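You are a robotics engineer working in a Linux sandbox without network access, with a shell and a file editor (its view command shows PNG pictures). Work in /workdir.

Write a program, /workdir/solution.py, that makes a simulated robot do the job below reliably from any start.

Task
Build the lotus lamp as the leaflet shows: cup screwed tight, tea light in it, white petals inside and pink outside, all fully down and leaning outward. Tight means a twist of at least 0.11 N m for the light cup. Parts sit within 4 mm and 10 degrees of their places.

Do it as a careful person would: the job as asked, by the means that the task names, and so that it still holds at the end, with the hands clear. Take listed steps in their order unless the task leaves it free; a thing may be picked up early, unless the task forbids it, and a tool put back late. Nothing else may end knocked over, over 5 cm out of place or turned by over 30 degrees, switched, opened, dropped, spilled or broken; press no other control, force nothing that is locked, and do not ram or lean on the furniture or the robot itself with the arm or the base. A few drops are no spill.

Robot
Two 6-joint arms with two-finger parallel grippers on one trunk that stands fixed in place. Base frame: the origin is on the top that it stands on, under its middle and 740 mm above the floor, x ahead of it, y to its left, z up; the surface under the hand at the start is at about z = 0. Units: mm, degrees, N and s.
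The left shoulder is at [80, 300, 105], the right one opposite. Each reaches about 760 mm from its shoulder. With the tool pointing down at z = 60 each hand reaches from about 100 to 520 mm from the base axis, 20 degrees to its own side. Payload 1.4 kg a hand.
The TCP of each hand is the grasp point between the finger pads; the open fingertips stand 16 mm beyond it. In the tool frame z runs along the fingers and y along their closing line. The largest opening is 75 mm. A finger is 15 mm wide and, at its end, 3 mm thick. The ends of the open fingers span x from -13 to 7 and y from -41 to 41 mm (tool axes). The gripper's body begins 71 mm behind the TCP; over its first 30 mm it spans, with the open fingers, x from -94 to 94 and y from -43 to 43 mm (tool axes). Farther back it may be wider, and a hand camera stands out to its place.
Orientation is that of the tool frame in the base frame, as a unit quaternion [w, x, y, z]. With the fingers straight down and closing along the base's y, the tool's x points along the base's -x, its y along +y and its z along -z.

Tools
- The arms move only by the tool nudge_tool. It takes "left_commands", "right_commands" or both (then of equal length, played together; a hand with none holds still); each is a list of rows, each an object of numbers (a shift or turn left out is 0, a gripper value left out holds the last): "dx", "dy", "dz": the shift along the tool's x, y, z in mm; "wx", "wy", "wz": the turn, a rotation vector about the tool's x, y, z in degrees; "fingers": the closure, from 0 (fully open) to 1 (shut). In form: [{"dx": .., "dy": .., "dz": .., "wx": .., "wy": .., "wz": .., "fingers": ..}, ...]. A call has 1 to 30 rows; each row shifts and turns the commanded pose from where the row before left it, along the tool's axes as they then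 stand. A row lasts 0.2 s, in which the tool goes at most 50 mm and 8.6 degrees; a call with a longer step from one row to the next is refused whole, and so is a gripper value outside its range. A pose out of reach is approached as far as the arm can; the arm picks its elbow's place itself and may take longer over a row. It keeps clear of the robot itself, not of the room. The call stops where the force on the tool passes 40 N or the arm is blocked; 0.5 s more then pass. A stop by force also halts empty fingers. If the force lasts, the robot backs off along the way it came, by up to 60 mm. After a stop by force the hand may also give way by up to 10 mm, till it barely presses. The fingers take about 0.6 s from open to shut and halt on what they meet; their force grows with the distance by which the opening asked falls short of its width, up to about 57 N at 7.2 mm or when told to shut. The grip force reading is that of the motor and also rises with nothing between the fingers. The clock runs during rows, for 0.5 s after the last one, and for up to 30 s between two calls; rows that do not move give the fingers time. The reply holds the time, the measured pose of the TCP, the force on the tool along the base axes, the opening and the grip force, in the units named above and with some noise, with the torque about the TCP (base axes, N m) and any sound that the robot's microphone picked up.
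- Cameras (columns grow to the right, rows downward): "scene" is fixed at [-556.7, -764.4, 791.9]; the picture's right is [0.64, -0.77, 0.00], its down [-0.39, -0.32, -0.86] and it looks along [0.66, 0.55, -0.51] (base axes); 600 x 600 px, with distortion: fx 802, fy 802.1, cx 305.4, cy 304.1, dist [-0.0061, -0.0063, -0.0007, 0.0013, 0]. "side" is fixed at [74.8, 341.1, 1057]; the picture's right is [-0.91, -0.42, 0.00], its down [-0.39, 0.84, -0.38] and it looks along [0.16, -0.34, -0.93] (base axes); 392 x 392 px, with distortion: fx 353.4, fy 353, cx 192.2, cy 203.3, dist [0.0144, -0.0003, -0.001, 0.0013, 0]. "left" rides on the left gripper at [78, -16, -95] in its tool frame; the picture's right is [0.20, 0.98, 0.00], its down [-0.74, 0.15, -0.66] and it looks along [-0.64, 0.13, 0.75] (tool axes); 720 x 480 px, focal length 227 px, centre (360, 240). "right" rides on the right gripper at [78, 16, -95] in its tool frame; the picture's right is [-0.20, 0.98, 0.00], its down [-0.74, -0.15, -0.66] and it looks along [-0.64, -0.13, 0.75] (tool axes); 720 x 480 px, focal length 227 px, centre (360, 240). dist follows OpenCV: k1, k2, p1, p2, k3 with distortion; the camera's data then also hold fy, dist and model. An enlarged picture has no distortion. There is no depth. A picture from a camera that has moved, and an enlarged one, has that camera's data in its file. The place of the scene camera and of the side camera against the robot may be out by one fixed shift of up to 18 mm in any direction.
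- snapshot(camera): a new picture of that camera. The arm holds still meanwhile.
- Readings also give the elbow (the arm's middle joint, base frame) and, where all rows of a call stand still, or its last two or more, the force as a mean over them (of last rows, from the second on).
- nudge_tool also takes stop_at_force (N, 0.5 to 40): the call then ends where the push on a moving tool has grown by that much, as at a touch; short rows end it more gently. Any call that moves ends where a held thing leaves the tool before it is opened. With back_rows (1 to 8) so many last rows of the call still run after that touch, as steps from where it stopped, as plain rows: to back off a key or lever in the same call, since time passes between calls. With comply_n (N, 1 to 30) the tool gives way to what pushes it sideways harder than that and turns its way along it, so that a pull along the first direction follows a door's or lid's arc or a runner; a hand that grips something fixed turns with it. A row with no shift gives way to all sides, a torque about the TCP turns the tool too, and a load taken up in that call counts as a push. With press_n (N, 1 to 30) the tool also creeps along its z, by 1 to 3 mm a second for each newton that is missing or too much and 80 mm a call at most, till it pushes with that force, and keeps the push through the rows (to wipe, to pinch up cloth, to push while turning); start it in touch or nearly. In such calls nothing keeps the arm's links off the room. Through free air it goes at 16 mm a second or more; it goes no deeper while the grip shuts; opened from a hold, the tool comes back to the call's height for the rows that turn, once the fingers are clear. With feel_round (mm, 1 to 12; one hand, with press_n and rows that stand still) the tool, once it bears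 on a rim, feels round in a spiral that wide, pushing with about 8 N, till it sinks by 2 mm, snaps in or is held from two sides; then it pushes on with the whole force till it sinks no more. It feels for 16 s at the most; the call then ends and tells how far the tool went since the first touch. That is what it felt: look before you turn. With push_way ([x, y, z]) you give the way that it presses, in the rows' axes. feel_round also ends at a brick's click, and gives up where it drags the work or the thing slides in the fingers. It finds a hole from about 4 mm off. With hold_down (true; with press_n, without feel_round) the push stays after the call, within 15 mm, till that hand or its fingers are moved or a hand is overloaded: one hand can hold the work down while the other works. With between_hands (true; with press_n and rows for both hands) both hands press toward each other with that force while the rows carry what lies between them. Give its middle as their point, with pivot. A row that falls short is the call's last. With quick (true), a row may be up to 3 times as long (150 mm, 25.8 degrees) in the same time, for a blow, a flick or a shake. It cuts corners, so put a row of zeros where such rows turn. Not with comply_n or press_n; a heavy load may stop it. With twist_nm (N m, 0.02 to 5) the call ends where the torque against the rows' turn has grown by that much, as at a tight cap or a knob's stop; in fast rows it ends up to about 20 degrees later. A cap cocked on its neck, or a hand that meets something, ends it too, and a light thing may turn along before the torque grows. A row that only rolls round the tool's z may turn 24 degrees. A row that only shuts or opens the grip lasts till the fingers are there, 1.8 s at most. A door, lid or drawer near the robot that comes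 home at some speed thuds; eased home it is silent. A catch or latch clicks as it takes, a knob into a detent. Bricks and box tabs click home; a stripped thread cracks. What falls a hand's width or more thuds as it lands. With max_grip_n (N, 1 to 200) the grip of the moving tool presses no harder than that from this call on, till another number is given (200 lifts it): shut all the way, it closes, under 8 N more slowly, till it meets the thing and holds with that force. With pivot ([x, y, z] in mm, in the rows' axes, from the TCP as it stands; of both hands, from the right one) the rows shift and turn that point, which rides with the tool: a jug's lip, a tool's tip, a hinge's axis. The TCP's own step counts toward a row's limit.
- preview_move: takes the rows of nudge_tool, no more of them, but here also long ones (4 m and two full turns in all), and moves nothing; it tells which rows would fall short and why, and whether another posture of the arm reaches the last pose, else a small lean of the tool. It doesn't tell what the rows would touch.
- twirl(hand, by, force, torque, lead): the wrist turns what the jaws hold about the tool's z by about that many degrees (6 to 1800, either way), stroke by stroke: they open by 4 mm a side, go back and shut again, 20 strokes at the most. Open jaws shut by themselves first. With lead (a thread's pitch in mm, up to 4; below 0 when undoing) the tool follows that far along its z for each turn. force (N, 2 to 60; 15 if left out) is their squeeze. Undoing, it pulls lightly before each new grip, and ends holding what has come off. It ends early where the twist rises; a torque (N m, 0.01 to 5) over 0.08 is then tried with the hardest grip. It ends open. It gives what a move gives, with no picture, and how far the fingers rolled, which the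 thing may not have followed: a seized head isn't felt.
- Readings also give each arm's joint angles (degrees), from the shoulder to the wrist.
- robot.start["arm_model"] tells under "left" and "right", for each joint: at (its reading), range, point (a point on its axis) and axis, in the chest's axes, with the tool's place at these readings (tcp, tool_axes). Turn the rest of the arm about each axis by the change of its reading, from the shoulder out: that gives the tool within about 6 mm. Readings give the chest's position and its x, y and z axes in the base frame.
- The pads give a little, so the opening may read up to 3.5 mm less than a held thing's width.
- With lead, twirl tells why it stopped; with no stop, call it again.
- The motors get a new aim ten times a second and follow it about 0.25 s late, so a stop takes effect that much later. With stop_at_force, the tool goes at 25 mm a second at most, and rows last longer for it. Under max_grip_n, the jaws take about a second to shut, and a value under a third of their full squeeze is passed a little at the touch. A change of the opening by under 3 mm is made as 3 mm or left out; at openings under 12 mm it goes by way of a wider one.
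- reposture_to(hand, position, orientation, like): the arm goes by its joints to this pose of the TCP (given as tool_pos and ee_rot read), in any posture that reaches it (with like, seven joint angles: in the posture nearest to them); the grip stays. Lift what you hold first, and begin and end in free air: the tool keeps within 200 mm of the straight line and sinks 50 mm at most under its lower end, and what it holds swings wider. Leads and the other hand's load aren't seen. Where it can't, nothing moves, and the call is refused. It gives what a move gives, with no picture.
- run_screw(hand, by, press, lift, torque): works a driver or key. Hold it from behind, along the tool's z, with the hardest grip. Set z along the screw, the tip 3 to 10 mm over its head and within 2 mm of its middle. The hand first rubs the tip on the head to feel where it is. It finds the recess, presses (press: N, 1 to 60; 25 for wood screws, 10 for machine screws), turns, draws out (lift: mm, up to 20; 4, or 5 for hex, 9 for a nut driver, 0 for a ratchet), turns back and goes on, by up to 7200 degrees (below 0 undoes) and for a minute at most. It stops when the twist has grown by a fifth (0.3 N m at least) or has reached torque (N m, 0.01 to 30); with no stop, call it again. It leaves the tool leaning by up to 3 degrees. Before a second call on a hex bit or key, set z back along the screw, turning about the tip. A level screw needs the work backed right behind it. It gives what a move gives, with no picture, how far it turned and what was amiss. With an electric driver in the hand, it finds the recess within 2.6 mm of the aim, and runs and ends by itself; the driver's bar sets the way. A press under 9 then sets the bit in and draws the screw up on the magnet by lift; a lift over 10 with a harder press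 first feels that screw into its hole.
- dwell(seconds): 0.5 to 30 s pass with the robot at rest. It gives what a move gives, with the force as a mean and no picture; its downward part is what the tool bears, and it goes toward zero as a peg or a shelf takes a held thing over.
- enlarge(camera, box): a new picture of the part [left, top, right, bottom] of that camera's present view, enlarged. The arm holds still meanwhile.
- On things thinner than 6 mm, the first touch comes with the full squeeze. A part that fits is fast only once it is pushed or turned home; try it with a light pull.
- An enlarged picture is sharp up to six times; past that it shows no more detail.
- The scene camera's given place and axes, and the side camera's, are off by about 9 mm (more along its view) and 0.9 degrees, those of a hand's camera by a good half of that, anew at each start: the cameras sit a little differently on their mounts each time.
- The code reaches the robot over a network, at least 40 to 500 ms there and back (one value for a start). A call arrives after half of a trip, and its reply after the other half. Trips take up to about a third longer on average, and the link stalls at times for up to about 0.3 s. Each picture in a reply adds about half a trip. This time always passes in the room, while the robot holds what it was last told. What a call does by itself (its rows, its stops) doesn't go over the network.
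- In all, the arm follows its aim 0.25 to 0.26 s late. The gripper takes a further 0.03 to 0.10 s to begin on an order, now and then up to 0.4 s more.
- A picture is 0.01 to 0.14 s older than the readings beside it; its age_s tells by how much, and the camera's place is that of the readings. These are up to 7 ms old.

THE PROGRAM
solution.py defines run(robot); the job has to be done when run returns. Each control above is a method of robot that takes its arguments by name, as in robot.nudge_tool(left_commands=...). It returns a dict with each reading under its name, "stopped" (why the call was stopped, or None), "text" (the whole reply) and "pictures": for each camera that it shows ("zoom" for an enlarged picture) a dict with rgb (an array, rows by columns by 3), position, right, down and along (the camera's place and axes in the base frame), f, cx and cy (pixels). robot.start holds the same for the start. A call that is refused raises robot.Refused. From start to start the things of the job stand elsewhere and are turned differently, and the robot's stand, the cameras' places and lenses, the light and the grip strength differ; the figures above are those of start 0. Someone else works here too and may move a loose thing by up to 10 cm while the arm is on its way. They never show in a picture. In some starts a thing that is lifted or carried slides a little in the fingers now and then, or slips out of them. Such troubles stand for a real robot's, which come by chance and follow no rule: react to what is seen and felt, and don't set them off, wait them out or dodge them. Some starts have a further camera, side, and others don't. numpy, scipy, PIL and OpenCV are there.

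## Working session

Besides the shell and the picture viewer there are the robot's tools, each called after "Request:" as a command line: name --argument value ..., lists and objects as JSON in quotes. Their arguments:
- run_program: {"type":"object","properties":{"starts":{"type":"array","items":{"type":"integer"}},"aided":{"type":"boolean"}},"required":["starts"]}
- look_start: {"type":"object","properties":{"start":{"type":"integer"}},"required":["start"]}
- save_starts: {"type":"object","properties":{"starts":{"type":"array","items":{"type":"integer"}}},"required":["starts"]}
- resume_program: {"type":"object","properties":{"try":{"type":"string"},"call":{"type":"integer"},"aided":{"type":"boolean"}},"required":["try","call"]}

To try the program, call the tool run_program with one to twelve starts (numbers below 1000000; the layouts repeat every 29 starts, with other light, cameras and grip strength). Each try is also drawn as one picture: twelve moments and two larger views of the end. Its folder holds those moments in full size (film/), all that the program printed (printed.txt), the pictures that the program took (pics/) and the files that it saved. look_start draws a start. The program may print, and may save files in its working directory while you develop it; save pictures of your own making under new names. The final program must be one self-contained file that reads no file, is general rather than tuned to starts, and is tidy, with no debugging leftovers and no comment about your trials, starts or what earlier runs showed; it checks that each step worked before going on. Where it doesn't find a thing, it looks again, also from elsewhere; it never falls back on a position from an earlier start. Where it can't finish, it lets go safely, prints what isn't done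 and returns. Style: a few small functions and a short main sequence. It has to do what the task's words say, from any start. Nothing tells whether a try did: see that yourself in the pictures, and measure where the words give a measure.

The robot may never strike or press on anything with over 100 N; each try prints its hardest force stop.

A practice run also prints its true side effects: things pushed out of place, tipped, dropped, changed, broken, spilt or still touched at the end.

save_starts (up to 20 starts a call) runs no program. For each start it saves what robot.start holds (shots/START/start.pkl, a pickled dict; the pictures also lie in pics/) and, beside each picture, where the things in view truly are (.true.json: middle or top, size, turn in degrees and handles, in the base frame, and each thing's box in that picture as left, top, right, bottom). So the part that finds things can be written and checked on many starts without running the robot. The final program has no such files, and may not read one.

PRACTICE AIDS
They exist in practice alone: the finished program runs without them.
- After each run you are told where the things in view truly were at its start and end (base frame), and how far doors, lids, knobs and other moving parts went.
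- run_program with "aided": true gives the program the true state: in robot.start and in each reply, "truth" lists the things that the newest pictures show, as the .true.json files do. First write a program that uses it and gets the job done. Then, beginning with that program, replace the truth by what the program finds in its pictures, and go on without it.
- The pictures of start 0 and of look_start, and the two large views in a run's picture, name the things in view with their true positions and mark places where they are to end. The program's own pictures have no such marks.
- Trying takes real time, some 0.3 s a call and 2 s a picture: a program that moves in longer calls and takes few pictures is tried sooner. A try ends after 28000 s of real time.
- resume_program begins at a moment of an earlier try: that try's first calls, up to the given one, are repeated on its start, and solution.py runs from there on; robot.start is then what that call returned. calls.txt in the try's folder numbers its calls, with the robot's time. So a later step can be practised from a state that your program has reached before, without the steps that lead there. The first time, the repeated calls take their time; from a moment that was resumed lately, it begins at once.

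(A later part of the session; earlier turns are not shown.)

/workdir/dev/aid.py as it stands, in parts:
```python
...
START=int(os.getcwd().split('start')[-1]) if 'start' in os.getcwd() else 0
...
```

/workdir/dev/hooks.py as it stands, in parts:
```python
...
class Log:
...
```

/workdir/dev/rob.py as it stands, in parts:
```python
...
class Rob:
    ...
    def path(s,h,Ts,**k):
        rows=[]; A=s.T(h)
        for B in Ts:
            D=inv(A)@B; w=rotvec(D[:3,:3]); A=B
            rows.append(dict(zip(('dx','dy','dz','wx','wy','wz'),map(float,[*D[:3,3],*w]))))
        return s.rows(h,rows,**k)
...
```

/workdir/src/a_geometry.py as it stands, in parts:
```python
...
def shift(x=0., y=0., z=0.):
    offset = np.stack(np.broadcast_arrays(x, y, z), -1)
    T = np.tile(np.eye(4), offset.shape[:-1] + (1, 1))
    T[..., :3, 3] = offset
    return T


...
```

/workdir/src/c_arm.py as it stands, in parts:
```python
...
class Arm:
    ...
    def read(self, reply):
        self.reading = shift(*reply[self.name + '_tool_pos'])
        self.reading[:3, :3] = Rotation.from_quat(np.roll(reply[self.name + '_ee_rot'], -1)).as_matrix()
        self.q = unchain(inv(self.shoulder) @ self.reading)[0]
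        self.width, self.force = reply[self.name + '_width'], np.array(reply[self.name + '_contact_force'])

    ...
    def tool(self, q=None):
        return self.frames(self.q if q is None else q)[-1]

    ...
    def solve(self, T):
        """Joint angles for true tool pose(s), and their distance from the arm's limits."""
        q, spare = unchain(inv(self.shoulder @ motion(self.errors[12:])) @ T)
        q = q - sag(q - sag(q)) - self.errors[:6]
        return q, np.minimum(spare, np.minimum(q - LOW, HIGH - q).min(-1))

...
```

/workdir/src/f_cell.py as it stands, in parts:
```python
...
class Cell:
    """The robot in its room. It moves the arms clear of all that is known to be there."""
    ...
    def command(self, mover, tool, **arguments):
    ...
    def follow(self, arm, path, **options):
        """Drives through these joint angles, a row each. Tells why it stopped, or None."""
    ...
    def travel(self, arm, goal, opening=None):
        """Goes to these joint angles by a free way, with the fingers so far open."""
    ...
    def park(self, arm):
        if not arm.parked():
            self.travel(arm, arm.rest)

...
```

```bash
cd /workdir; awk '/^#225 /,/^#278 /' runs/043_start101/log.txt | grep -v '    fit\|shown' | cut -c1-230 | head -120
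```

```text
#225 t=464.1 nudge_tool right n=3  [377.1, -159.3, 75.6] F [0.7, -0.1, -1.8] M [0.06, -0.01, 0.01] w 43.8 16.9 
    lag [ 0.91 -0.04 -0.67] [ 0.    0.18 -0.31] q [  3.  14. 111.  55. -31.  94.]
== seat right 0
#226 t=469.6 nudge_tool right n=23  [438.1, 23.3, 143.7] F [-5.6, -4.0, -2.3] M [0.07, -0.04, -0.05] w 43.8 16.3 
    lag [0.59 1.15 4.15] [ 0.53  0.01 -0.06] q [43. 27. 72. 45. 11. 10.]
#227 t=471.0 nudge_tool right n=3  [435.0, 23.1, 125.8] F [2.2, 1.8, 0.8] M [-0.01, 0.09, 0.0] w 43.8 16.7 
    lag [-2.42  0.82  1.24] [-0.04  0.48  0.15] q [43. 27. 76. 42. 11. 10.]
== sight_load right True
#229 t=476.4 nudge_tool left n=19  [374.8, 115.6, 133.7] F [-1.6, -0.8, 1.1] M [0.04, -0.03, -0.11] w 44.8 0.2 
    lag [-1.06  0.57  0.51] [ 0.28 -0.44  0.28] q [ -2.  27. 110.  69.  75. -95.]
#231 t=478.3 nudge_tool left n=3  [445.7, 200.1, 123.1] F [-3.3, -2.4, -0.4] M [-0.03, -0.07, -0.02] w 44.8 0.1 
    lag [-3.83  1.7   3.46] [-0.38 -0.47  0.53] q [  10.   32.   93.   77.   61. -106.]
==   best_fit white petal [228, 230, 232] share 0.76 n 116 moved 1.6/2
==   seen [ 0.2 -1.3 31.7 -1.7 -1.4 -0.2] believed [-2.7 -0.5 30.9 -0.4  0.2  0.3] true centre - seen [ 0.1 -1.1 -1.1] tilt 1
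#233 t=480.3 nudge_tool right n=3  [433.2, 23.1, 116.4] F [3.2, 3.0, 1.4] M [-0.03, 0.03, 0.03] w 43.8 16.1 
    lag [-1.97  1.26 -0.24] [-0.41  0.45  0.03] q [43. 25. 81. 37. 10. 11.]
#234 t=481.3 nudge_tool right n=1  [434.9, 22.3, 115.6] F [2.5, 3.9, 1.3] M [-0.04, 0.02, 0.02] w 43.8 16.8 
    lag [-0.27  0.46 -1.04] [ 0.13 -0.05 -0.05] q [43. 25. 82. 36. 10. 11.]
#235 t=482.2 nudge_tool right n=1  [435.3, 21.7, 116.9] F [0.2, 0.1, -1.9] M [-0.02, -0.02, 0.0] w 43.8 16.9 
    lag [ 0.13 -0.14  0.26] [ 0.24 -0.03 -0.01] q [43. 25. 82. 36. 10. 11.]
#236 t=484.2 nudge_tool right n=6 {'stop_at_force': 20} [436.7, 23.4, 111.5] F [1.9, 2.8, 2.6] M [-0.07, 0.1, 0.02] w 43.8 16.3 
    lag [1.61 1.48 5.86] [ 0.82 -0.85 -0.02] q [43. 24. 84. 33. 10. 11.]
== sight_load right False
==   best_fit white petal [237, 238] share 0.67 n 64 moved 1.7/3
==   seen [-2.5  0.  19.9 -2.2  1.2  0.7] believed [-0.8  2.9 18.1  1.1  0.4 -0. ] true centre - seen [ 0.4 -1.5 -1.2] tilt 2
#239 t=486.8 nudge_tool right n=4  [435.9, 23.1, 125.5] F [-2.2, -2.8, -2.0] M [0.01, -0.04, -0.01] w 43.8 16.4 
    lag [0.47 1.   1.86] [ 0.56 -0.43  0.02] q [43. 24. 81. 37. 10. 11.]
== sight_load right True
#241 t=491.3 nudge_tool left n=15  [383.8, 142.9, 148.0] F [4.5, 1.0, 1.2] M [-0.04, 0.06, 0.0] w 44.8 0.1 
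    lag [-2.3  -1.85  1.33] [-0.49  0.25  0.64] q [ -9.   5. 103.  50.  28. -42.]
#243 t=493.8 nudge_tool left n=6  [391.9, 150.0, 165.7] F [-0.3, -0.1, -2.8] M [-0.07, -0.03, 0.03] w 44.8 0.1 
    lag [-2.59 -1.55  0.33] [-0.45  0.54  0.32] q [-12.  -1. 104.  43.  26.  -5.]
==   best_fit white petal [240, 242, 244] share 0.70 n 109 moved 1.9/3
==   seen [-0.3 -1.4 32.7 -0.6 -1.   2.6] believed [-0.9  1.4 32.4  0.6  0.3  0.1] true centre - seen [ 0.7 -0.1 -0.2] tilt 3
#245 t=495.7 nudge_tool right n=3  [435.0, 23.4, 116.7] F [3.2, 3.0, 0.4] M [-0.03, 0.02, 0.01] w 43.8 16.4 
    lag [-1.65  0.87  0.95] [0.34 0.36 0.45] q [43. 24. 83. 34. 10. 13.]
#246 t=496.7 nudge_tool right n=1  [435.7, 22.6, 116.0] F [1.7, 0.5, -0.3] M [0.03, 0.01, 0.06] w 43.8 17.2 
    lag [-0.95  0.07  0.25] [0.01 0.06 0.18] q [43. 24. 84. 34. 11. 13.]
#247 t=497.7 nudge_tool right n=1  [436.9, 21.8, 116.3] F [-1.2, -0.8, -0.5] M [-0.01, 0.01, 0.0] w 43.8 16.6 
    lag [ 0.25 -0.73  0.55] [ 0.01 -0.05 -0.08] q [43. 24. 84. 34. 11. 13.]
#248 t=498.7 nudge_tool right n=1  [436.3, 22.7, 116.3] F [0.9, 0.7, 0.1] M [-0.02, 0.06, 0.05] w 43.8 16.5 
    lag [-0.35  0.17  0.55] [0.05 0.07 0.07] q [43. 24. 83. 34. 11. 13.]
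#249 t=500.7 nudge_tool right n=6 {'stop_at_force': 20} [439.6, 24.6, 110.1] F [-0.9, -0.3, 3.7] M [-0.02, 0.05, 0.0] w 43.8 16.2 
    lag [3.02 1.99 5.35] [ 0.64 -1.02 -0.18] q [43. 24. 85. 31. 11. 13.]
== sight_load right False
==   best_fit white petal [250, 251] share 0.64 n 54 moved 1.3/5
==   seen [-0.5  0.3 19.5 -4.2 -0.7 -0.8] believed [-0.5  4.7 17.5  1.2  0.1 -0.4] true centre - seen [ 1.3  0.2 -0.3] tilt 5
#252 t=503.3 nudge_tool right n=4  [438.4, 23.7, 123.5] F [-3.3, -4.1, -1.5] M [0.0, -0.04, 0.04] w 43.8 16.4 
    lag [1.59 1.11 0.77] [ 0.15 -0.55 -0.4 ] q [43. 24. 82. 35. 11. 13.]
== sight_load right True
#254 t=507.2 nudge_tool left n=12  [304.6, 125.0, 130.4] F [2.8, -1.0, 1.3] M [0.04, -0.02, -0.01] w 44.8 0.1 
    lag [-0.78 -1.63 -0.86] [ 0.55 -0.01  0.38] q [ -7. -15. 137.  31.  42. -86.]
#256 t=509.0 nudge_tool left n=3  [319.1, 130.2, 205.7] F [-0.7, -0.9, -1.9] M [-0.05, -0.02, -0.02] w 44.8 0.1 
    lag [-2.14 -1.03 -0.57] [-0.5   0.55  0.34] q [ -7. -29. 135.  25.  38. -85.]
==   best_fit white petal [253, 255, 257] share 0.75 n 113 moved 0.7/3
==   seen [ 0.1 -0.4 31.1 -2.1  0.   1.6] believed [-0.3  1.6 31.2  0.7 -0.1 -0.5] true centre - seen [0.6 0.3 0.5] tilt 6
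#258 t=511.0 nudge_tool right n=3  [437.0, 21.8, 113.5] F [1.0, 0.2, -1.4] M [0.0, 0.03, 0.05] w 43.8 16.6 
    lag [ 0.03  0.31 -1.57] [-0.25  0.36 -0.07] q [44. 23. 87. 30. 13. 14.]
#259 t=512.0 nudge_tool right n=1  [438.1, 22.1, 114.6] F [3.5, 3.4, 0.1] M [0.04, 0.07, -0.03] w 43.8 16.4 
    lag [ 1.13  0.61 -0.47] [ 0.24 -0.16 -0.05] q [44. 22. 88. 29. 13. 14.]
#260 t=513.0 nudge_tool right n=1  [436.6, 21.6, 115.9] F [2.4, 3.1, 1.3] M [0.02, -0.02, 0.01] w 43.8 16.6 
    lag [-0.37  0.11  0.83] [ 0.26 -0.27 -0.06] q [44. 22. 88. 29. 13. 14.]
#261 t=513.9 nudge_tool right n=1  [437.4, 20.7, 115.6] F [0.8, 0.6, -1.4] M [0.01, -0.02, 0.02] w 43.8 16.7 
    lag [ 0.43 -0.79  0.53] [ 0.17 -0.18 -0.2 ] q [44. 22. 88. 29. 13. 14.]
#262 t=515.9 nudge_tool right n=6 {'stop_at_force': 20} [438.3, 21.5, 109.8] F [1.0, 0.0, 2.4] M [-0.06, 0.04, 0.04] w 43.8 16.2 
    lag [ 1.41 -0.08  5.73] [ 0.55 -0.73 -0.22] q [44. 22. 90. 27. 13. 14.]
== sight_load right False
==   best_fit white petal [263, 264] share 0.71 n 56 moved 1.0/5
==   seen [ 6.8  2.4 17.9  2.3 -4.3  1.8] believed [ 2.1  1.9 17.9  0.9  0.2 -0.2] true centre - seen [-0.9  0.2  0.2] tilt 6
#265 t=518.5 nudge_tool right n=4  [438.1, 21.0, 122.7] F [-0.8, -0.8, -1.8] M [0.03, -0.05, -0.02] w 43.8 15.9 
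    lag [ 1.58 -1.91  0.6 ] [ 0.22 -0.38 -0.22] q [44. 22. 87. 30. 13. 14.]
== sight_load right True
#267 t=521.6 nudge_tool left n=8  [411.3, 149.9, 142.1] F [-2.0, 0.9, -0.5] M [0.01, 0.03, 0.03] w 44.8 0.1 
    lag [-3.42 -1.1   1.01] [-0.64 -0.05  0.68] q [-11.   7. 100.  44.  25. -21.]
#269 t=525.9 nudge_tool left n=15  [500.1, 124.3, 110.5] F [-5.8, -1.7, 0.2] M [0.04, -0.04, -0.01] w 44.8 0.1 
    lag [-1.49 -0.51 -0.23] [ 0.13 -0.26  0.11] q [ -1.  49.  71.  72.  67. -91.]
==   best_fit white petal [266, 268, 270] share 0.64 n 100 moved 0.6/8
==   seen [ 0.1 -5.1 32.3 -7.1  1.5 -2.2] believed [ 1.9  1.9 31.2  0.4  0.  -0. ] true centre - seen [ 1.  -1.1 -0.5] tilt 7
#271 t=527.9 nudge_tool right n=3  [434.7, 20.9, 112.2] F [3.6, 3.8, 0.9] M [0.0, 0.07, -0.01] w 43.8 16.4 
    lag [-1.03 -1.35 -0.36] [ 0.18  0.23 -0.24] q [45. 17. 99. 15. 15. 11.]
#272 t=528.9 nudge_tool right n=1  [435.9, 22.5, 114.2] F [-1.3, -1.5, -0.6] M [0.06, 0.04, 0.0] w 43.8 16.3 
    lag [0.17 0.25 1.64] [ 0.27  0.09 -0.08] q [45. 17. 99. 15. 15. 11.]
#273 t=529.9 nudge_tool right n=1  [435.4, 22.3, 113.6] F [-2.2, -4.7, -0.3] M [0.02, 0.0, 0.02] w 43.8 16.1 
    lag [-0.33  0.05  1.04] [-0.23 -0.24 -0.23] q [45. 17. 99. 15. 15. 11.]
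#274 t=530.9 nudge_tool right n=1  [436.4, 22.3, 113.1] F [-1.4, 1.0, 1.6] M [-0.01, 0.03, -0.01] w 43.8 16.1 
    lag [0.67 0.05 0.54] [-0.06 -0.03  0.15] q [45. 17. 99. 15. 15. 11.]
#275 t=532.9 nudge_tool right n=6 {'stop_at_force': 20} [438.9, 24.2, 107.3] F [-1.0, -1.0, 4.5] M [-0.12, 0.08, -0.04] w 43.8 16.1 
    lag [3.26 1.87 5.75] [ 0.29 -0.85  0.1 ] q [ 45.  18. 100.  13.  15.  11.]
== sight_load right False
==   best_fit white petal [276, 277] share 0.64 n 87 moved 3.0/4
==   seen [-0.4 -0.5 18.8 -2.1  1.8 -2.3] believed [-0.4  4.4 17.9  0.9 -0.1 -0. ] true centre - seen [-1.9  0.9 -0.1] tilt 3
#278 t=535.2 nudge_tool right n=3  [437.0, 22.1, 126.9] F [0.2, -0.1, -2.4] M [0.05, -0.03, -0.06] w 43.8 16.0 
```

```bash
cd /workdir; cat dev/ov.py; cat dev/load.py; ls runs/043_start101 | head -30; head -5 runs/043_start101/calls.txt; du -sh runs/043_start101
```

```text
import sys,glob; sys.path.insert(0,'/workdir/dev')
from load import *
run=glob.glob('/workdir/runs/'+sys.argv[1]+'*')[0]
fs=sorted(glob.glob(run+'/o*.jpg'))
if len(sys.argv)>2 and sys.argv[2]!='all':
    a,b=map(int,sys.argv[2].split('-')); fs=[f for f in fs if a<=int(f.split('/')[-1][1:4])<=b]
cols=int(sys.argv[3]) if len(sys.argv)>3 else 3
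ims=[cv2.imread(f) for f in fs]
for i,f in zip(ims,fs): cv2.putText(i,f.split('/')[-1][1:-4],(8,40),0,1.2,(255,255,0),2)
tile(ims,cols,1500//cols); print(len(fs))
import glob as _g, os as _o
for _f in sorted(_g.glob('/workdir/src/*.py')): exec(compile(open(_f).read(),_f,'exec'))
np.set_printoptions(suppress=True,linewidth=200,precision=2)
import pickle,sys,time
PAL=np.array([(0,0,0),(160,80,30),(160,80,255),(255,255,255),(120,120,120),(0,255,255),(0,160,0),(40,90,140),(0,0,160)],np.uint8)
def overlay(view,rgb,items=(),labels=False):
    im=(PAL[view.labels] if labels else rgb[...,::-1]).copy()
    if not labels: im[view.labels==HIDDEN]=im[view.labels==HIDDEN]//2+np.array([0,0,50],np.uint8)
    for shape,pose in items:
        for c,P,n in shape.edges(view,pose):
            if not len(P): continue
            miss,ok,vis=view.match(c,P,n,1.)
            for p,m,o in zip(view.project(P),miss,ok):
                if abs(p).max()<3000: cv2.circle(im,tuple((p*16).astype(int)),20,(0,255,0) if o and abs(m)<.6 else (0,0,255),-1,cv2.LINE_AA,4)
    return im
def tile(ims,cols,w,out='/workdir/dev/v.png'):
    ims=[cv2.resize(i,(w,int(i.shape[0]*w/i.shape[1])),interpolation=cv2.INTER_AREA) for i in ims]
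    h=max(i.shape[0] for i in ims); ims=[np.pad(i,((0,h-i.shape[0]),(0,0),(0,0))) for i in ims]
    while len(ims)%cols: ims.append(ims[0]*0)
    cv2.imwrite(out,np.vstack([np.hstack(ims[i:i+cols]) for i in range(0,len(ims),cols)]))
def truepose(t):
    n=t['name']
    if n=='lotus base': return BASE,shift(*t['centre'][:2])@turn('z',t['yaw']-18)
    if n=='light cup': return CUP,shift(*t['centre'])@shift(z=-14)
    if n=='battery tea light': return LIGHT,shift(*t['centre'])@shift(z=-22.5)
    if n!='lotus petal': return None,None
    k=PINK if t['size'][0]>50 else WHITE; V=np.vstack([c for _,c in k.solids]); c=(V.max(0)+V.min(0))/2
    return k,shift(*t['centre'])@turn('z',t['yaw'])@turn('x',(1 if t['tilt']>85 else -1)*t['tilt'])@shift(*-c)
calls.txt
ck0073_survey.pkl
ck0103_cup.pkl
ck0157_tight.pkl
ck0211_tea.pkl
ck0512_survey.pkl
film
film.png
log.txt
notes.txt
o076.jpg
o078.jpg
o081.jpg
o089.jpg
o091.jpg
o093.jpg
o099.jpg
o100.jpg
o159.jpg
o161.jpg
o164.jpg
o172.jpg
o174.jpg
o176.jpg
o181.jpg
o182.jpg
o184.jpg
o186.jpg
o188.jpg
o194.jpg
1 2.3 s nudge_tool
2 4.7 s nudge_tool
3 5.0 s snapshot
4 6.8 s nudge_tool
5 7.1 s enlarge
135M	runs/043_start101
```

```bash
cd /workdir; python dev/ov.py 043_start101 228-257 3
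```

```text
13
```

View /workdir/dev/v.png

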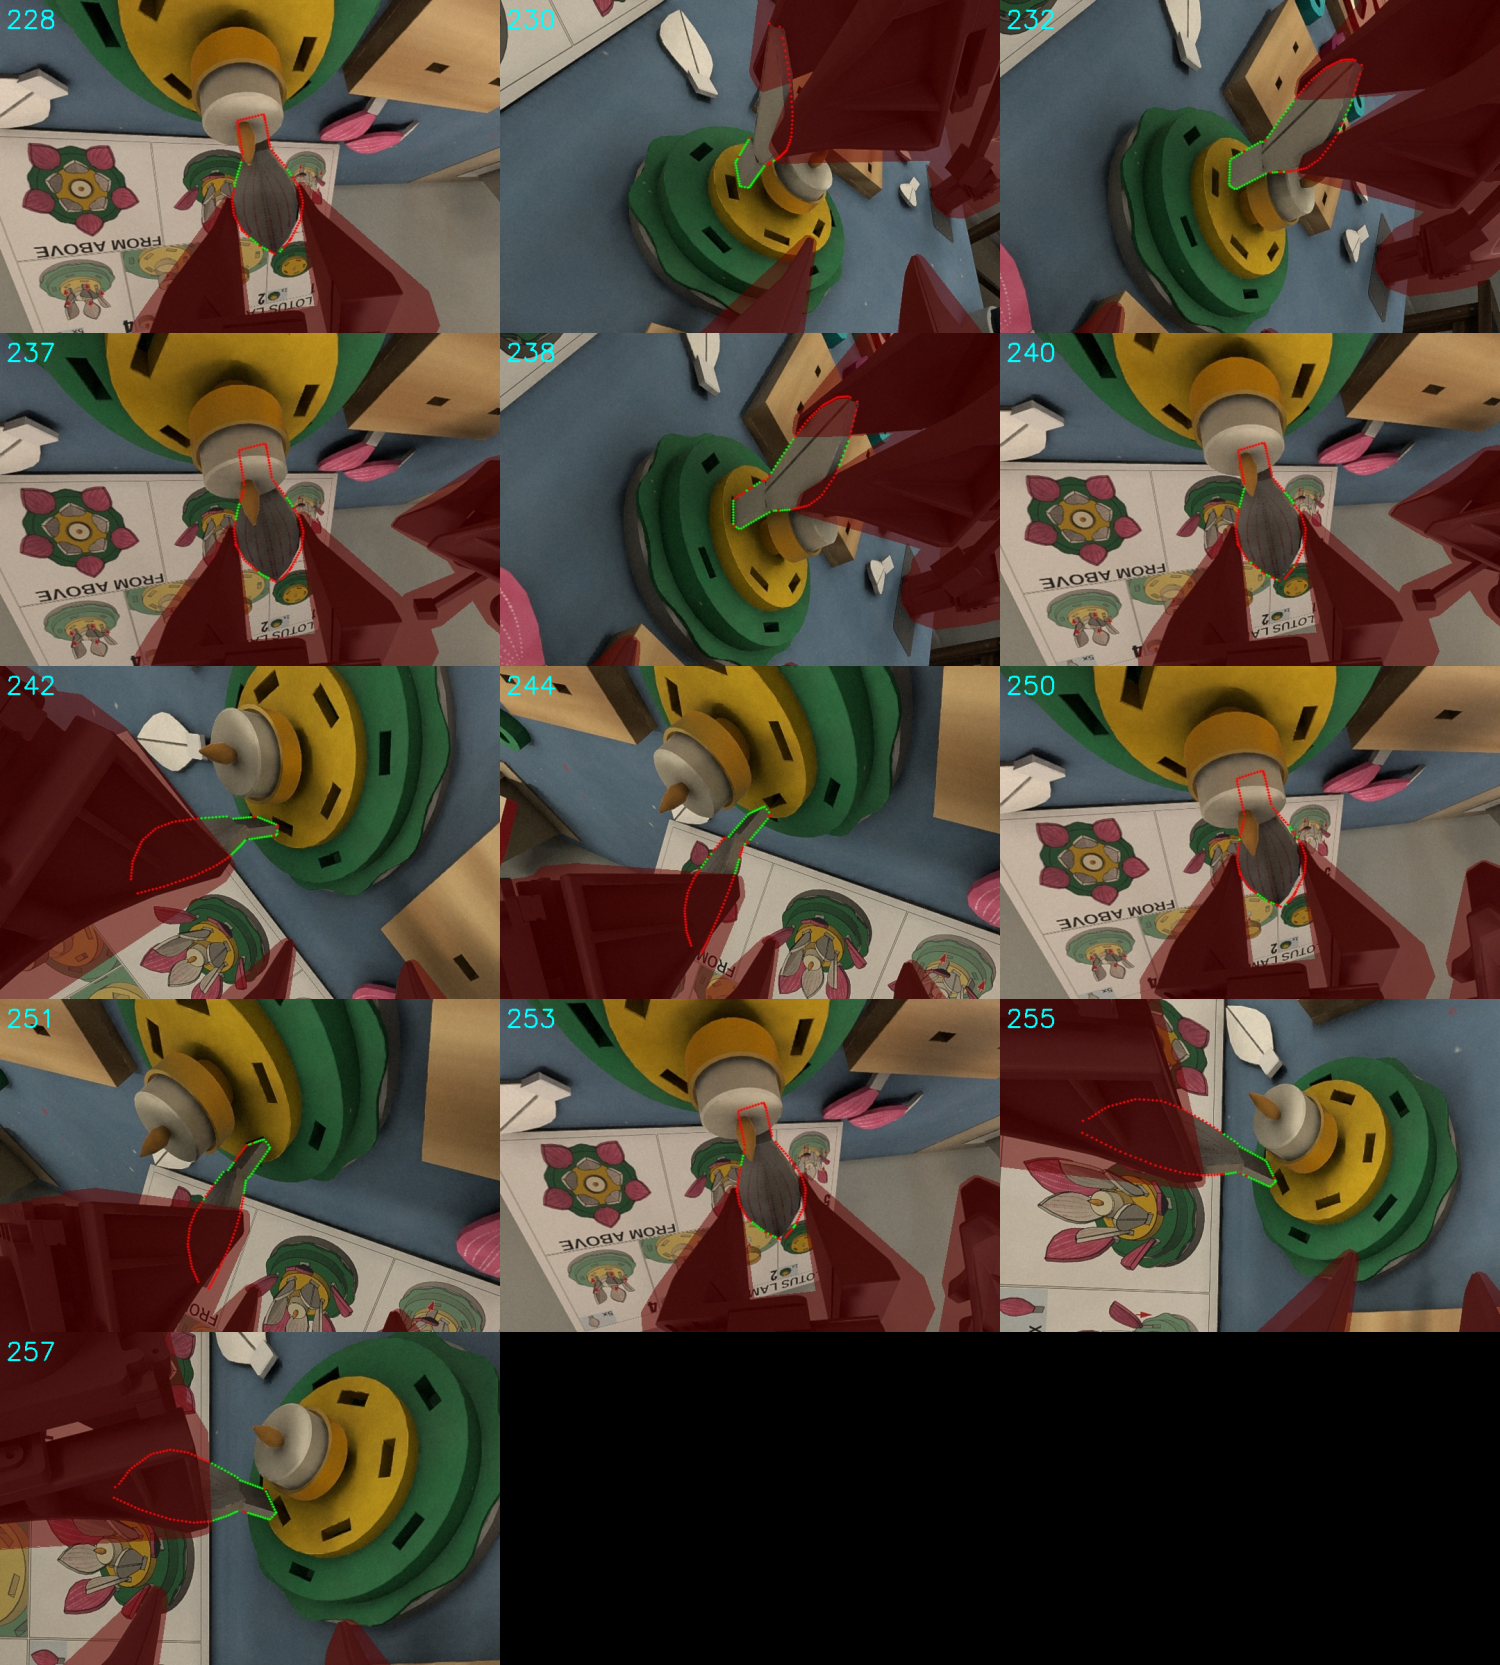

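```bash
cd /workdir; python - <<'E'
import re,glob
out=[]
for f in sorted(glob.glob('runs/043*/log.txt')):
    L=open(f).read().split('\n'); seat=None
    for i,l in enumerate(L):
        if l.startswith('== seat'): seat=l.split()[2]; k=l
        if "stop_at_force': 20" in l and seat:
            for m in L[i+1:i+4]:
                if 'lag' in m: out.append((f[14:17],k[8:],re.search(r'q \[(.*)\]',m).group(1))); break
            seat=None
seen=set()
for o in out:
    if o[:2] not in seen: print(o); seen.add(o[:2])
E
cat > dev/e_fric.py <<'E'
from aid import *
POST=[[43,24,84,33,10,11],[30,30,80,20,30,40],[20,35,70,60,-10,60],[45,10,100,10,20,-30],[35,20,95,60,-25,20],[50,35,60,40,0,0]]
def run(robot):
    R=Log(robot); cell=Cell(R); arm=cell.arms[START%2]; rec=[]
    for a in cell.arms: cell.park(a)
    def go(tag,path,**k):
        cell.follow(arm,path,**k); rec.append((tag,np.array(path[-1]),arm.q.copy(),np.array(R.last[arm.name+'_joint angles']),arm.reading.copy(),arm.force.copy(),R.t))
    def wait(tag):
        cell.command(arm,'dwell',seconds=1.5); rec.append((tag,rec[-1][1],arm.q.copy(),np.array(R.last[arm.name+'_joint angles']),arm.reading.copy(),arm.force.copy(),R.t))
    for n in range(2):
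        q=np.array(POST[(START//2+3*n)%6],float)*[-arm.side,1,1,1,-arm.side,-arm.side]
        T=arm.tool(q); T[2,3]=175; q=arm.solve(T)[0]
        cell.travel(arm,q)
        u=np.array([1,1,1,1.5,1.5,1.5])
        go('pre',[q-2*u]); go('up0',[q]); wait('wait')
        for k in range(1,8): go('rev',[q-.15*k*u])
        wait('wait')
        for k in range(6,-1,-1): go('fwd',[q-.15*k*u])
        at=lambda *z:arm.solve(shift(z=np.array(z,float))@T)[0]
        for rep in range(2):
            go('top',at(6,12,18)); go('down',at(12,6,0))
        wait('wait')
        for z in(-2,-4,-6,-8): go('step',at(z))
        go('top',at(6,12,18)); go('slow',at(15,12,9,6,3,0),stop_at_force=20); go('slow2',at(-2,-4,-6,-8),stop_at_force=20)
        for k in range(12): go('rand',[q+RNG.normal(0,.5,6)*u])
    pickle.dump(rec,open('rec.pkl','wb'))
E
cat > solution.py <<'E'
import sys
sys.path.insert(0,'/workdir/dev')
from e_fric import run
E
```

```text
('100', 'left 0', ' -23.   29.   76.   73.    2. -113.')
('100', 'right 2', ' 45.  39.  59.  55. -35. -91.')
('100', 'right 1', ' 50.  36.  71.  25.   2. -30.')
('101', 'left 0', '-42.  37.  62.  67.   0.   4.')
('101', 'right 0', '43. 24. 84. 33. 10. 11.')
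('101', 'right 1', ' 33.  28.  85.  37. -52. -53.')
('101', 'right 3', ' 33.   4. 116.  14. -24. -24.')
('101', 'left 4', '-40.  11. 108.   7.   6.   3.')
('102', 'left 0', '-16.   6. 105.  65.   1. -92.')
('102', 'right 0', '62. 36. 77.  8. 24. 18.')
('102', 'left 3', ' -4.  17. 102.  70.  39. -61.')
('102', 'left 4', '-11.  -4. 119.  26.  30.   7.')
('103', 'right 0', '  49.   26.   80.   72.    1. -108.')
('103', 'right 3', ' 74.   3. 134. -11.  73.  37.')
('103', 'left 2', '-37.   6. 105.  32.  25.  29.')
('103', 'left 4', '-44.  28.  73.  59.  30.  61.')
('104', 'left 0', '-33.  26.  80.  73.   3. 107.')
('104', 'left 2', '-19.  -7. 123.  22.  20.  16.')
('105', 'right 0', '  52.   28.   80.   63.   15. -107.')
('105', 'left 0', '-42.  15. 103.  11.  -4.  -2.')
('105', 'left 2', '-30.  10. 103.  35.  27.  35.')
('105', 'left 4', '-41.  17.  95.  37.  28.  79.')
('106', 'left 0', '-43.  35.  65.  66.   1.   2.')
('106', 'right 0', ' 34.  31.  72.  73. -10. 103.')
('106', 'left 4', '-45.  13. 105.  12.  -4.  -3.')
('107', 'left 0', ' -30.   35.   69.   73.   11. -108.')
('107', 'right 0', ' 35.  33.  67.  71. -10. 113.')
('107', 'left 4', '-38.  13. 106.   8.   8.   3.')
('108', 'left 0', '-30.  18.  96.  68. -13.  84.')
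('108', 'left 4', '-14.   0. 114.  28.  15.  20.')
('109', 'right 0', ' 31.  33.  71.  71. -11. 106.')
('109', 'left 0', '-51.  33.  69.  73. -11. 115.')
('109', 'right 1', ' 41.  13. 105.  10.   0.   2.')
('109', 'left 4', '-34.  31.  75.  53.  46.  60.')
('110', 'left 0', ' -7.  15.  96.  69.   1. -99.')
('110', 'left 4', ' -8.  -3. 121.  19.  30.  25.')
('111', 'right 0', '26. 24. 84. 73.  1. 98.')
```

Request:
run_program --starts '[0,1,2,3,4,5]'

```text
start 0: the program ran to its end; ended at 94 s after 88 calls; force stops 0; side effects: none; picture: runs/044_start0/film.png
truly, at the start (base frame, mm): lotus base middle [387.0, 7.0, 32.0], turned 94.0 degrees; lotus petal middle [273.0, 288.0, 24.0], turned -112.0 degrees; lotus petal middle [301.0, 412.0, 4.0], turned 36.0 degrees; lotus petal middle [165.0, -50.0, 4.0], turned -142.0 degrees; lotus petal middle [499.0, 151.0, 4.0], turned 177.0 degrees; lotus petal middle [349.0, 134.0, 23.0], turned -2.0 degrees; lotus petal middle [531.0, -272.0, 4.0], turned -66.0 degrees; lotus petal middle [104.0, -152.0, 11.0], turned 57.0 degrees; lotus petal middle [401.0, -358.0, 11.0], turned -80.0 degrees; lotus petal middle [206.0, -285.0, 4.0], turned 92.0 degrees; lotus petal middle [206.0, -148.0, 11.0], turned -162.0 degrees; battery tea light middle [248.0, 9.0, 23.0], turned -107.0 degrees; light cup middle [195.0, 187.0, 14.0], turned -120.0 degrees; petal rack middle [347.0, 225.0, 14.0], turned -90.0 degrees; petal rack middle [347.0, -225.0, 14.0], turned -90.0 degrees; tail feather middle [407.0, -457.0, 10.0], turned -2.0 degrees
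truly, at the end (base frame, mm): lotus base middle [387.0, 7.0, 32.0], turned 94.0 degrees; lotus petal middle [273.0, 288.0, 24.0], turned -112.0 degrees; lotus petal middle [301.0, 412.0, 4.0], turned 36.0 degrees; lotus petal middle [165.0, -50.0, 4.0], turned -142.0 degrees; lotus petal middle [499.0, 151.0, 4.0], turned 177.0 degrees; lotus petal middle [349.0, 134.0, 23.0], turned -2.0 degrees; lotus petal middle [531.0, -272.0, 4.0], turned -66.0 degrees; lotus petal middle [104.0, -152.0, 11.0], turned 57.0 degrees; lotus petal middle [401.0, -358.0, 11.0], turned -80.0 degrees; lotus petal middle [206.0, -285.0, 4.0], turned 92.0 degrees; lotus petal middle [206.0, -148.0, 11.0], turned -162.0 degrees; battery tea light middle [248.0, 9.0, 23.0], turned -107.0 degrees; light cup middle [195.0, 187.0, 14.0], turned -120.0 degrees; leaflet middle [646.0, 0.0, 133.0], turned -90.0 degrees; tail feather middle [262.0, -458.0, 10.0], turned 0.0 degrees; tail feather middle [335.0, -457.0, 10.0], turned 1.0 degrees

start 1: the program ran to its end; ended at 90 s after 88 calls; force stops 0; side effects: none; picture: runs/044_start1/film.png
truly, at the start (base frame, mm): lotus base middle [408.0, 181.0, 32.0], turned -87.0 degrees; lotus petal middle [149.0, 207.0, 4.0], turned 42.0 degrees; lotus petal middle [332.0, 644.0, 4.0], turned -17.0 degrees; lotus petal middle [139.0, 443.0, 4.0], turned 124.0 degrees; lotus petal middle [502.0, 342.0, 4.0], turned -128.0 degrees; lotus petal middle [164.0, 323.0, 4.0], turned -31.0 degrees; lotus petal middle [485.0, -154.0, 4.0], turned 169.0 degrees; lotus petal middle [150.0, 37.0, 11.0], turned 71.0 degrees; lotus petal middle [195.0, -51.0, 11.0], turned -92.0 degrees; lotus petal middle [497.0, -25.0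, 11.0], turned 157.0 degrees; lotus petal middle [156.0, -134.0, 11.0], turned -94.0 degrees; battery tea light middle [249.0, 147.0, 23.0], turned -146.0 degrees; light cup middle [252.0, 250.0, 14.0], turned -90.0 degrees; tail feather middle [407.0, -257.0, 10.0], turned -2.0 degrees; tail feather middle [335.0, -257.0, 10.0], turned 1.0 degrees; tail feather middle [482.0, -257.0, 10.0], turned 2.0 degrees
truly, at the end (base frame, mm): lotus base middle [408.0, 181.0, 32.0], turned -87.0 degrees; lotus petal middle [149.0, 207.0, 4.0], turned 42.0 degrees; lotus petal middle [332.0, 644.0, 4.0], turned -17.0 degrees; lotus petal middle [139.0, 443.0, 4.0], turned 124.0 degrees; lotus petal middle [502.0, 342.0, 4.0], turned -128.0 degrees; lotus petal middle [164.0, 323.0, 4.0], turned -31.0 degrees; lotus petal middle [485.0, -154.0, 4.0], turned 169.0 degrees; lotus petal middle [150.0, 37.0, 11.0], turned 71.0 degrees; lotus petal middle [195.0, -51.0, 11.0], turned -92.0 degrees; lotus petal middle [497.0, -25.0, 11.0], turned 157.0 degrees; lotus petal middle [156.0, -134.0, 11.0], turned -94.0 degrees; battery tea light middle [249.0, 147.0, 23.0], turned -146.0 degrees; light cup middle [252.0, 250.0, 14.0], turned -90.0 degrees; petal rack middle [347.0, -25.0, 14.0], turned -90.0 degrees; petal rack middle [366.0, 401.0, 14.0], turned -87.0 degrees; leaflet middle [646.0, 200.0, 133.0], turned -90.0 degrees

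start 2: the program crashed; ended at 4 s after 2 calls; force stops 0; side effects: none; picture: runs/044_start2/film.png
truly, at the start (base frame, mm): lotus base middle [429.0, 104.0, 32.0], turned -88.0 degrees; lotus petal middle [303.0, 463.0, 17.0], turned -170.0 degrees; lotus petal middle [161.0, 311.0, 4.0], turned 38.0 degrees; lotus petal middle [441.0, 268.0, 22.0], turned 108.0 degrees; lotus petal middle [561.0, 413.0, 4.0], turned -175.0 degrees; lotus petal middle [164.0, 179.0, 4.0], turned 128.0 degrees; lotus petal middle [183.0, 92.0, 11.0], turned -84.0 degrees; lotus petal middle [495.0, -92.0, 4.0], turned -90.0 degrees; lotus petal middle [229.0, -107.0, 20.0], turned -93.0 degrees; lotus petal middle [223.0, -213.0, 11.0], turned 31.0 degrees; lotus petal middle [181.0, -52.0, 11.0], turned 24.0 degrees; battery tea light middle [276.0, 52.0, 23.0], turned -148.0 degrees; light cup middle [280.0, 183.0, 14.0], turned -96.0 degrees; petal rack middle [347.0, 325.0, 14.0], turned -90.0 degrees; tail feather middle [407.0, -357.0, 10.0], turned -2.0 degrees; tail feather middle [335.0, -357.0, 10.0], turned 1.0 degrees
truly, at the end (base frame, mm): lotus base middle [429.0, 104.0, 32.0], turned -88.0 degrees; lotus petal middle [303.0, 463.0, 17.0], turned -170.0 degrees; lotus petal middle [161.0, 311.0, 4.0], turned 38.0 degrees; lotus petal middle [441.0, 268.0, 22.0], turned 108.0 degrees; lotus petal middle [561.0, 413.0, 4.0], turned -175.0 degrees; lotus petal middle [164.0, 179.0, 4.0], turned 128.0 degrees; lotus petal middle [183.0, 92.0, 11.0], turned -84.0 degrees; lotus petal middle [495.0, -92.0, 4.0], turned -90.0 degrees; lotus petal middle [229.0, -107.0, 20.0], turned -93.0 degrees; lotus petal middle [223.0, -213.0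, 11.0], turned 31.0 degrees; lotus petal middle [181.0, -52.0, 11.0], turned 24.0 degrees; battery tea light middle [276.0, 52.0, 23.0], turned -148.0 degrees; light cup middle [280.0, 183.0, 14.0], turned -96.0 degrees; tail feather middle [262.0, -358.0, 10.0], turned 0.0 degrees; empty peacock plaque middle [364.0, -620.0, 20.0], turned -90.0 degrees; tail feather middle [335.0, -357.0, 10.0], turned 1.0 degrees
Traceback (most recent call last):
  File "/workdir/dev/e_fric.py", line 13, in run
    cell.travel(arm,q)
    ~~~~~~~~~~~^^^^^^^
  File "/workdir/src/f_cell.py", line 182, in travel
    for end in self.route(arm, goal):
               ~~~~~~~~~~^^^^^^^^^^^
  File "/workdir/src/f_cell.py", line 152, in route
    raise NoWay('no room for the %s arm at its goal' % arm.name)
load.NoWay: no room for the left arm at its goal

start 3: the program crashed; ended at 5 s after 2 calls; force stops 0; side effects: none; picture: runs/044_start3/film.png
truly, at the start (base frame, mm): lotus base middle [394.0, -111.0, 32.0], turned -86.0 degrees; lotus petal middle [559.0, 189.0, 4.0], turned -11.0 degrees; lotus petal middle [397.0, 286.0, 4.0], turned -70.0 degrees; lotus petal middle [135.0, 116.0, 4.0], turned -163.0 degrees; lotus petal middle [428.0, 167.0, 48.0], turned -90.0 degrees; lotus petal middle [497.0, 61.0, 4.0], turned -158.0 degrees; lotus petal middle [155.0, -426.0, 11.0], turned -2.0 degrees; lotus petal middle [157.0, -199.0, 11.0], turned -97.0 degrees; lotus petal middle [370.0, -448.0, 18.0], turned -51.0 degrees; lotus petal middle [212.0, -344.0, 4.0], turned 154.0 degrees; lotus petal middle [520.0, -409.0, 11.0], turned 86.0 degrees; battery tea light middle [243.0, -35.0, 23.0], turned 162.0 degrees; light cup middle [185.0, 49.0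, 14.0], turned -24.0 degrees; petal rack middle [347.0, -325.0, 14.0], turned -90.0 degrees; petal rack middle [347.0, 125.0, 14.0], turned -90.0 degrees; tail feather middle [407.0, -557.0, 10.0], turned -2.0 degrees
truly, at the end (base frame, mm): lotus base middle [394.0, -111.0, 32.0], turned -86.0 degrees; lotus petal middle [559.0, 189.0, 4.0], turned -11.0 degrees; lotus petal middle [397.0, 286.0, 4.0], turned -70.0 degrees; lotus petal middle [135.0, 116.0, 4.0], turned -163.0 degrees; lotus petal middle [428.0, 167.0, 48.0], turned -90.0 degrees; lotus petal middle [497.0, 61.0, 4.0], turned -158.0 degrees; lotus petal middle [155.0, -426.0, 11.0], turned -2.0 degrees; lotus petal middle [157.0, -199.0, 11.0], turned -97.0 degrees; lotus petal middle [370.0, -448.0, 18.0], turned -51.0 degrees; lotus petal middle [212.0, -344.0, 4.0], turned 154.0 degrees; lotus petal middle [520.0, -409.0, 11.0], turned 86.0 degrees; battery tea light middle [243.0, -35.0, 23.0], turned 162.0 degrees; light cup middle [185.0, 49.0, 14.0], turned -24.0 degrees; tail feather middle [262.0, -558.0, 10.0], turned 0.0 degrees; tail feather middle [335.0, -557.0, 10.0], turned 1.0 degrees; long minute hand middle [179.0, 588.0, 5.0], turned -84.0 degrees
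Traceback (most recent call last):
  File "/workdir/dev/e_fric.py", line 13, in run
    cell.travel(arm,q)
    ~~~~~~~~~~~^^^^^^^
  File "/workdir/src/f_cell.py", line 182, in travel
    for end in self.route(arm, goal):
               ~~~~~~~~~~^^^^^^^^^^^
  File "/workdir/src/f_cell.py", line 152, in route
    raise NoWay('no room for the %s arm at its goal' % arm.name)
load.NoWay: no room for the right arm at its goal

start 4: the program ran to its end; ended at 94 s after 88 calls; force stops 0; side effects: none; picture: runs/044_start4/film.png
truly, at the start (base frame, mm): lotus base middle [424.0, -90.0, 32.0], turned -86.0 degrees; lotus petal middle [140.0, 20.0, 4.0], turned -14.0 degrees; lotus petal middle [97.0, -109.0, 4.0], turned 95.0 degrees; lotus petal middle [329.0, 283.0, 4.0], turned -155.0 degrees; lotus petal middle [528.0, 225.0, 4.0], turned -95.0 degrees; lotus petal middle [428.0, 83.0, 48.0], turned -90.0 degrees; lotus petal middle [188.0, -379.0, 11.0], turned 165.0 degrees; lotus petal middle [494.0, -278.0, 11.0], turned -43.0 degrees; lotus petal middle [305.0, -469.0, 11.0], turned 159.0 degrees; lotus petal middle [268.0, -172.0, 11.0], turned -46.0 degrees; lotus petal middle [430.0, -274.0, 27.0], turned 95.0 degrees; battery tea light middle [271.0, -78.0, 23.0], turned 26.0 degrees; light cup middle [137.0, -244.0, 14.0], turned -86.0 degrees; petal rack middle [347.0, -325.0, 14.0], turned -90.0 degrees; petal rack middle [347.0, 125.0, 14.0], turned -90.0 degrees; tail feather middle [407.0, -557.0, 10.0], turned -2.0 degrees
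truly, at the end (base frame, mm): lotus base middle [424.0, -90.0, 32.0], turned -86.0 degrees; lotus petal middle [140.0, 20.0, 4.0], turned -14.0 degrees; lotus petal middle [97.0, -109.0, 4.0], turned 95.0 degrees; lotus petal middle [329.0, 283.0, 4.0], turned -155.0 degrees; lotus petal middle [528.0, 225.0, 4.0], turned -95.0 degrees; lotus petal middle [428.0, 83.0, 48.0], turned -90.0 degrees; lotus petal middle [188.0, -379.0, 11.0], turned 165.0 degrees; lotus petal middle [494.0, -278.0, 11.0], turned -43.0 degrees; lotus petal middle [305.0, -469.0, 11.0], turned 159.0 degrees; lotus petal middle [268.0, -172.0, 11.0], turned -46.0 degrees; lotus petal middle [430.0, -274.0, 27.0], turned 95.0 degrees; battery tea light middle [271.0, -78.0, 23.0], turned 26.0 degrees; light cup middle [137.0, -244.0, 14.0], turned -86.0 degrees; tail feather middle [262.0, -558.0, 10.0], turned 0.0 degrees; leaflet middle [646.0, -100.0, 133.0], turned -90.0 degrees; tail feather middle [335.0, -557.0, 10.0], turned 1.0 degrees

start 5: the program ran to its end; ended at 94 s after 88 calls; force stops 0; side effects: none; picture: runs/044_start5/film.png
truly, at the start (base frame, mm): lotus base middle [438.0, 223.0, 32.0], turned -180.0 degrees; lotus petal middle [120.0, 504.0, 4.0], turned -12.0 degrees; lotus petal middle [353.0, 622.0, 4.0], turned 48.0 degrees; lotus petal middle [260.0, 247.0, 4.0], turned -70.0 degrees; lotus petal middle [173.0, 365.0, 4.0], turned -42.0 degrees; lotus petal middle [500.0, 344.0, 4.0], turned -159.0 degrees; lotus petal middle [188.0, 73.0, 11.0], turned 37.0 degrees; lotus petal middle [509.0, -81.0, 11.0], turned 32.0 degrees; lotus petal middle [500.0, 69.0, 11.0], turned 45.0 degrees; lotus petal middle [367.0,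 100.0, 11.0], turned 108.0 degrees; lotus petal middle [371.0, -209.0, 4.0], turned 180.0 degrees; battery tea light middle [194.0, -69.0, 23.0], turned -118.0 degrees; light cup middle [164.0, 197.0, 14.0], turned 24.0 degrees; tail feather middle [408.0, -258.0, 10.0], turned -4.0 degrees; tail feather middle [334.0, -258.0, 10.0], turned 2.0 degrees; tail feather middle [482.0, -257.0, 10.0], turned 2.0 degrees
truly, at the end (base frame, mm): lotus base middle [438.0, 223.0, 32.0], turned -180.0 degrees; lotus petal middle [353.0, 622.0, 4.0], turned 48.0 degrees; lotus petal middle [260.0, 247.0, 4.0], turned -70.0 degrees; lotus petal middle [173.0, 365.0, 4.0], turned -42.0 degrees; lotus petal middle [500.0, 344.0, 4.0], turned -159.0 degrees; lotus petal middle [188.0, 73.0, 11.0], turned 37.0 degrees; lotus petal middle [509.0, -81.0, 11.0], turned 32.0 degrees; lotus petal middle [500.0, 69.0, 11.0], turned 45.0 degrees; lotus petal middle [367.0, 100.0, 11.0], turned 108.0 degrees; lotus petal middle [371.0, -209.0, 4.0], turned 180.0 degrees; battery tea light middle [194.0, -69.0, 23.0], turned -118.0 degrees; light cup middle [164.0, 197.0, 14.0], turned 24.0 degrees; petal rack middle [347.0, 425.0, 14.0], turned -90.0 degrees; petal rack middle [347.0, -25.0, 14.0], turned -90.0 degrees; leaflet middle [646.0, 200.0, 133.0], turned -90.0 degrees; tail feather middle [408.0, -258.0, 10.0], turned -4.0 degrees
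```

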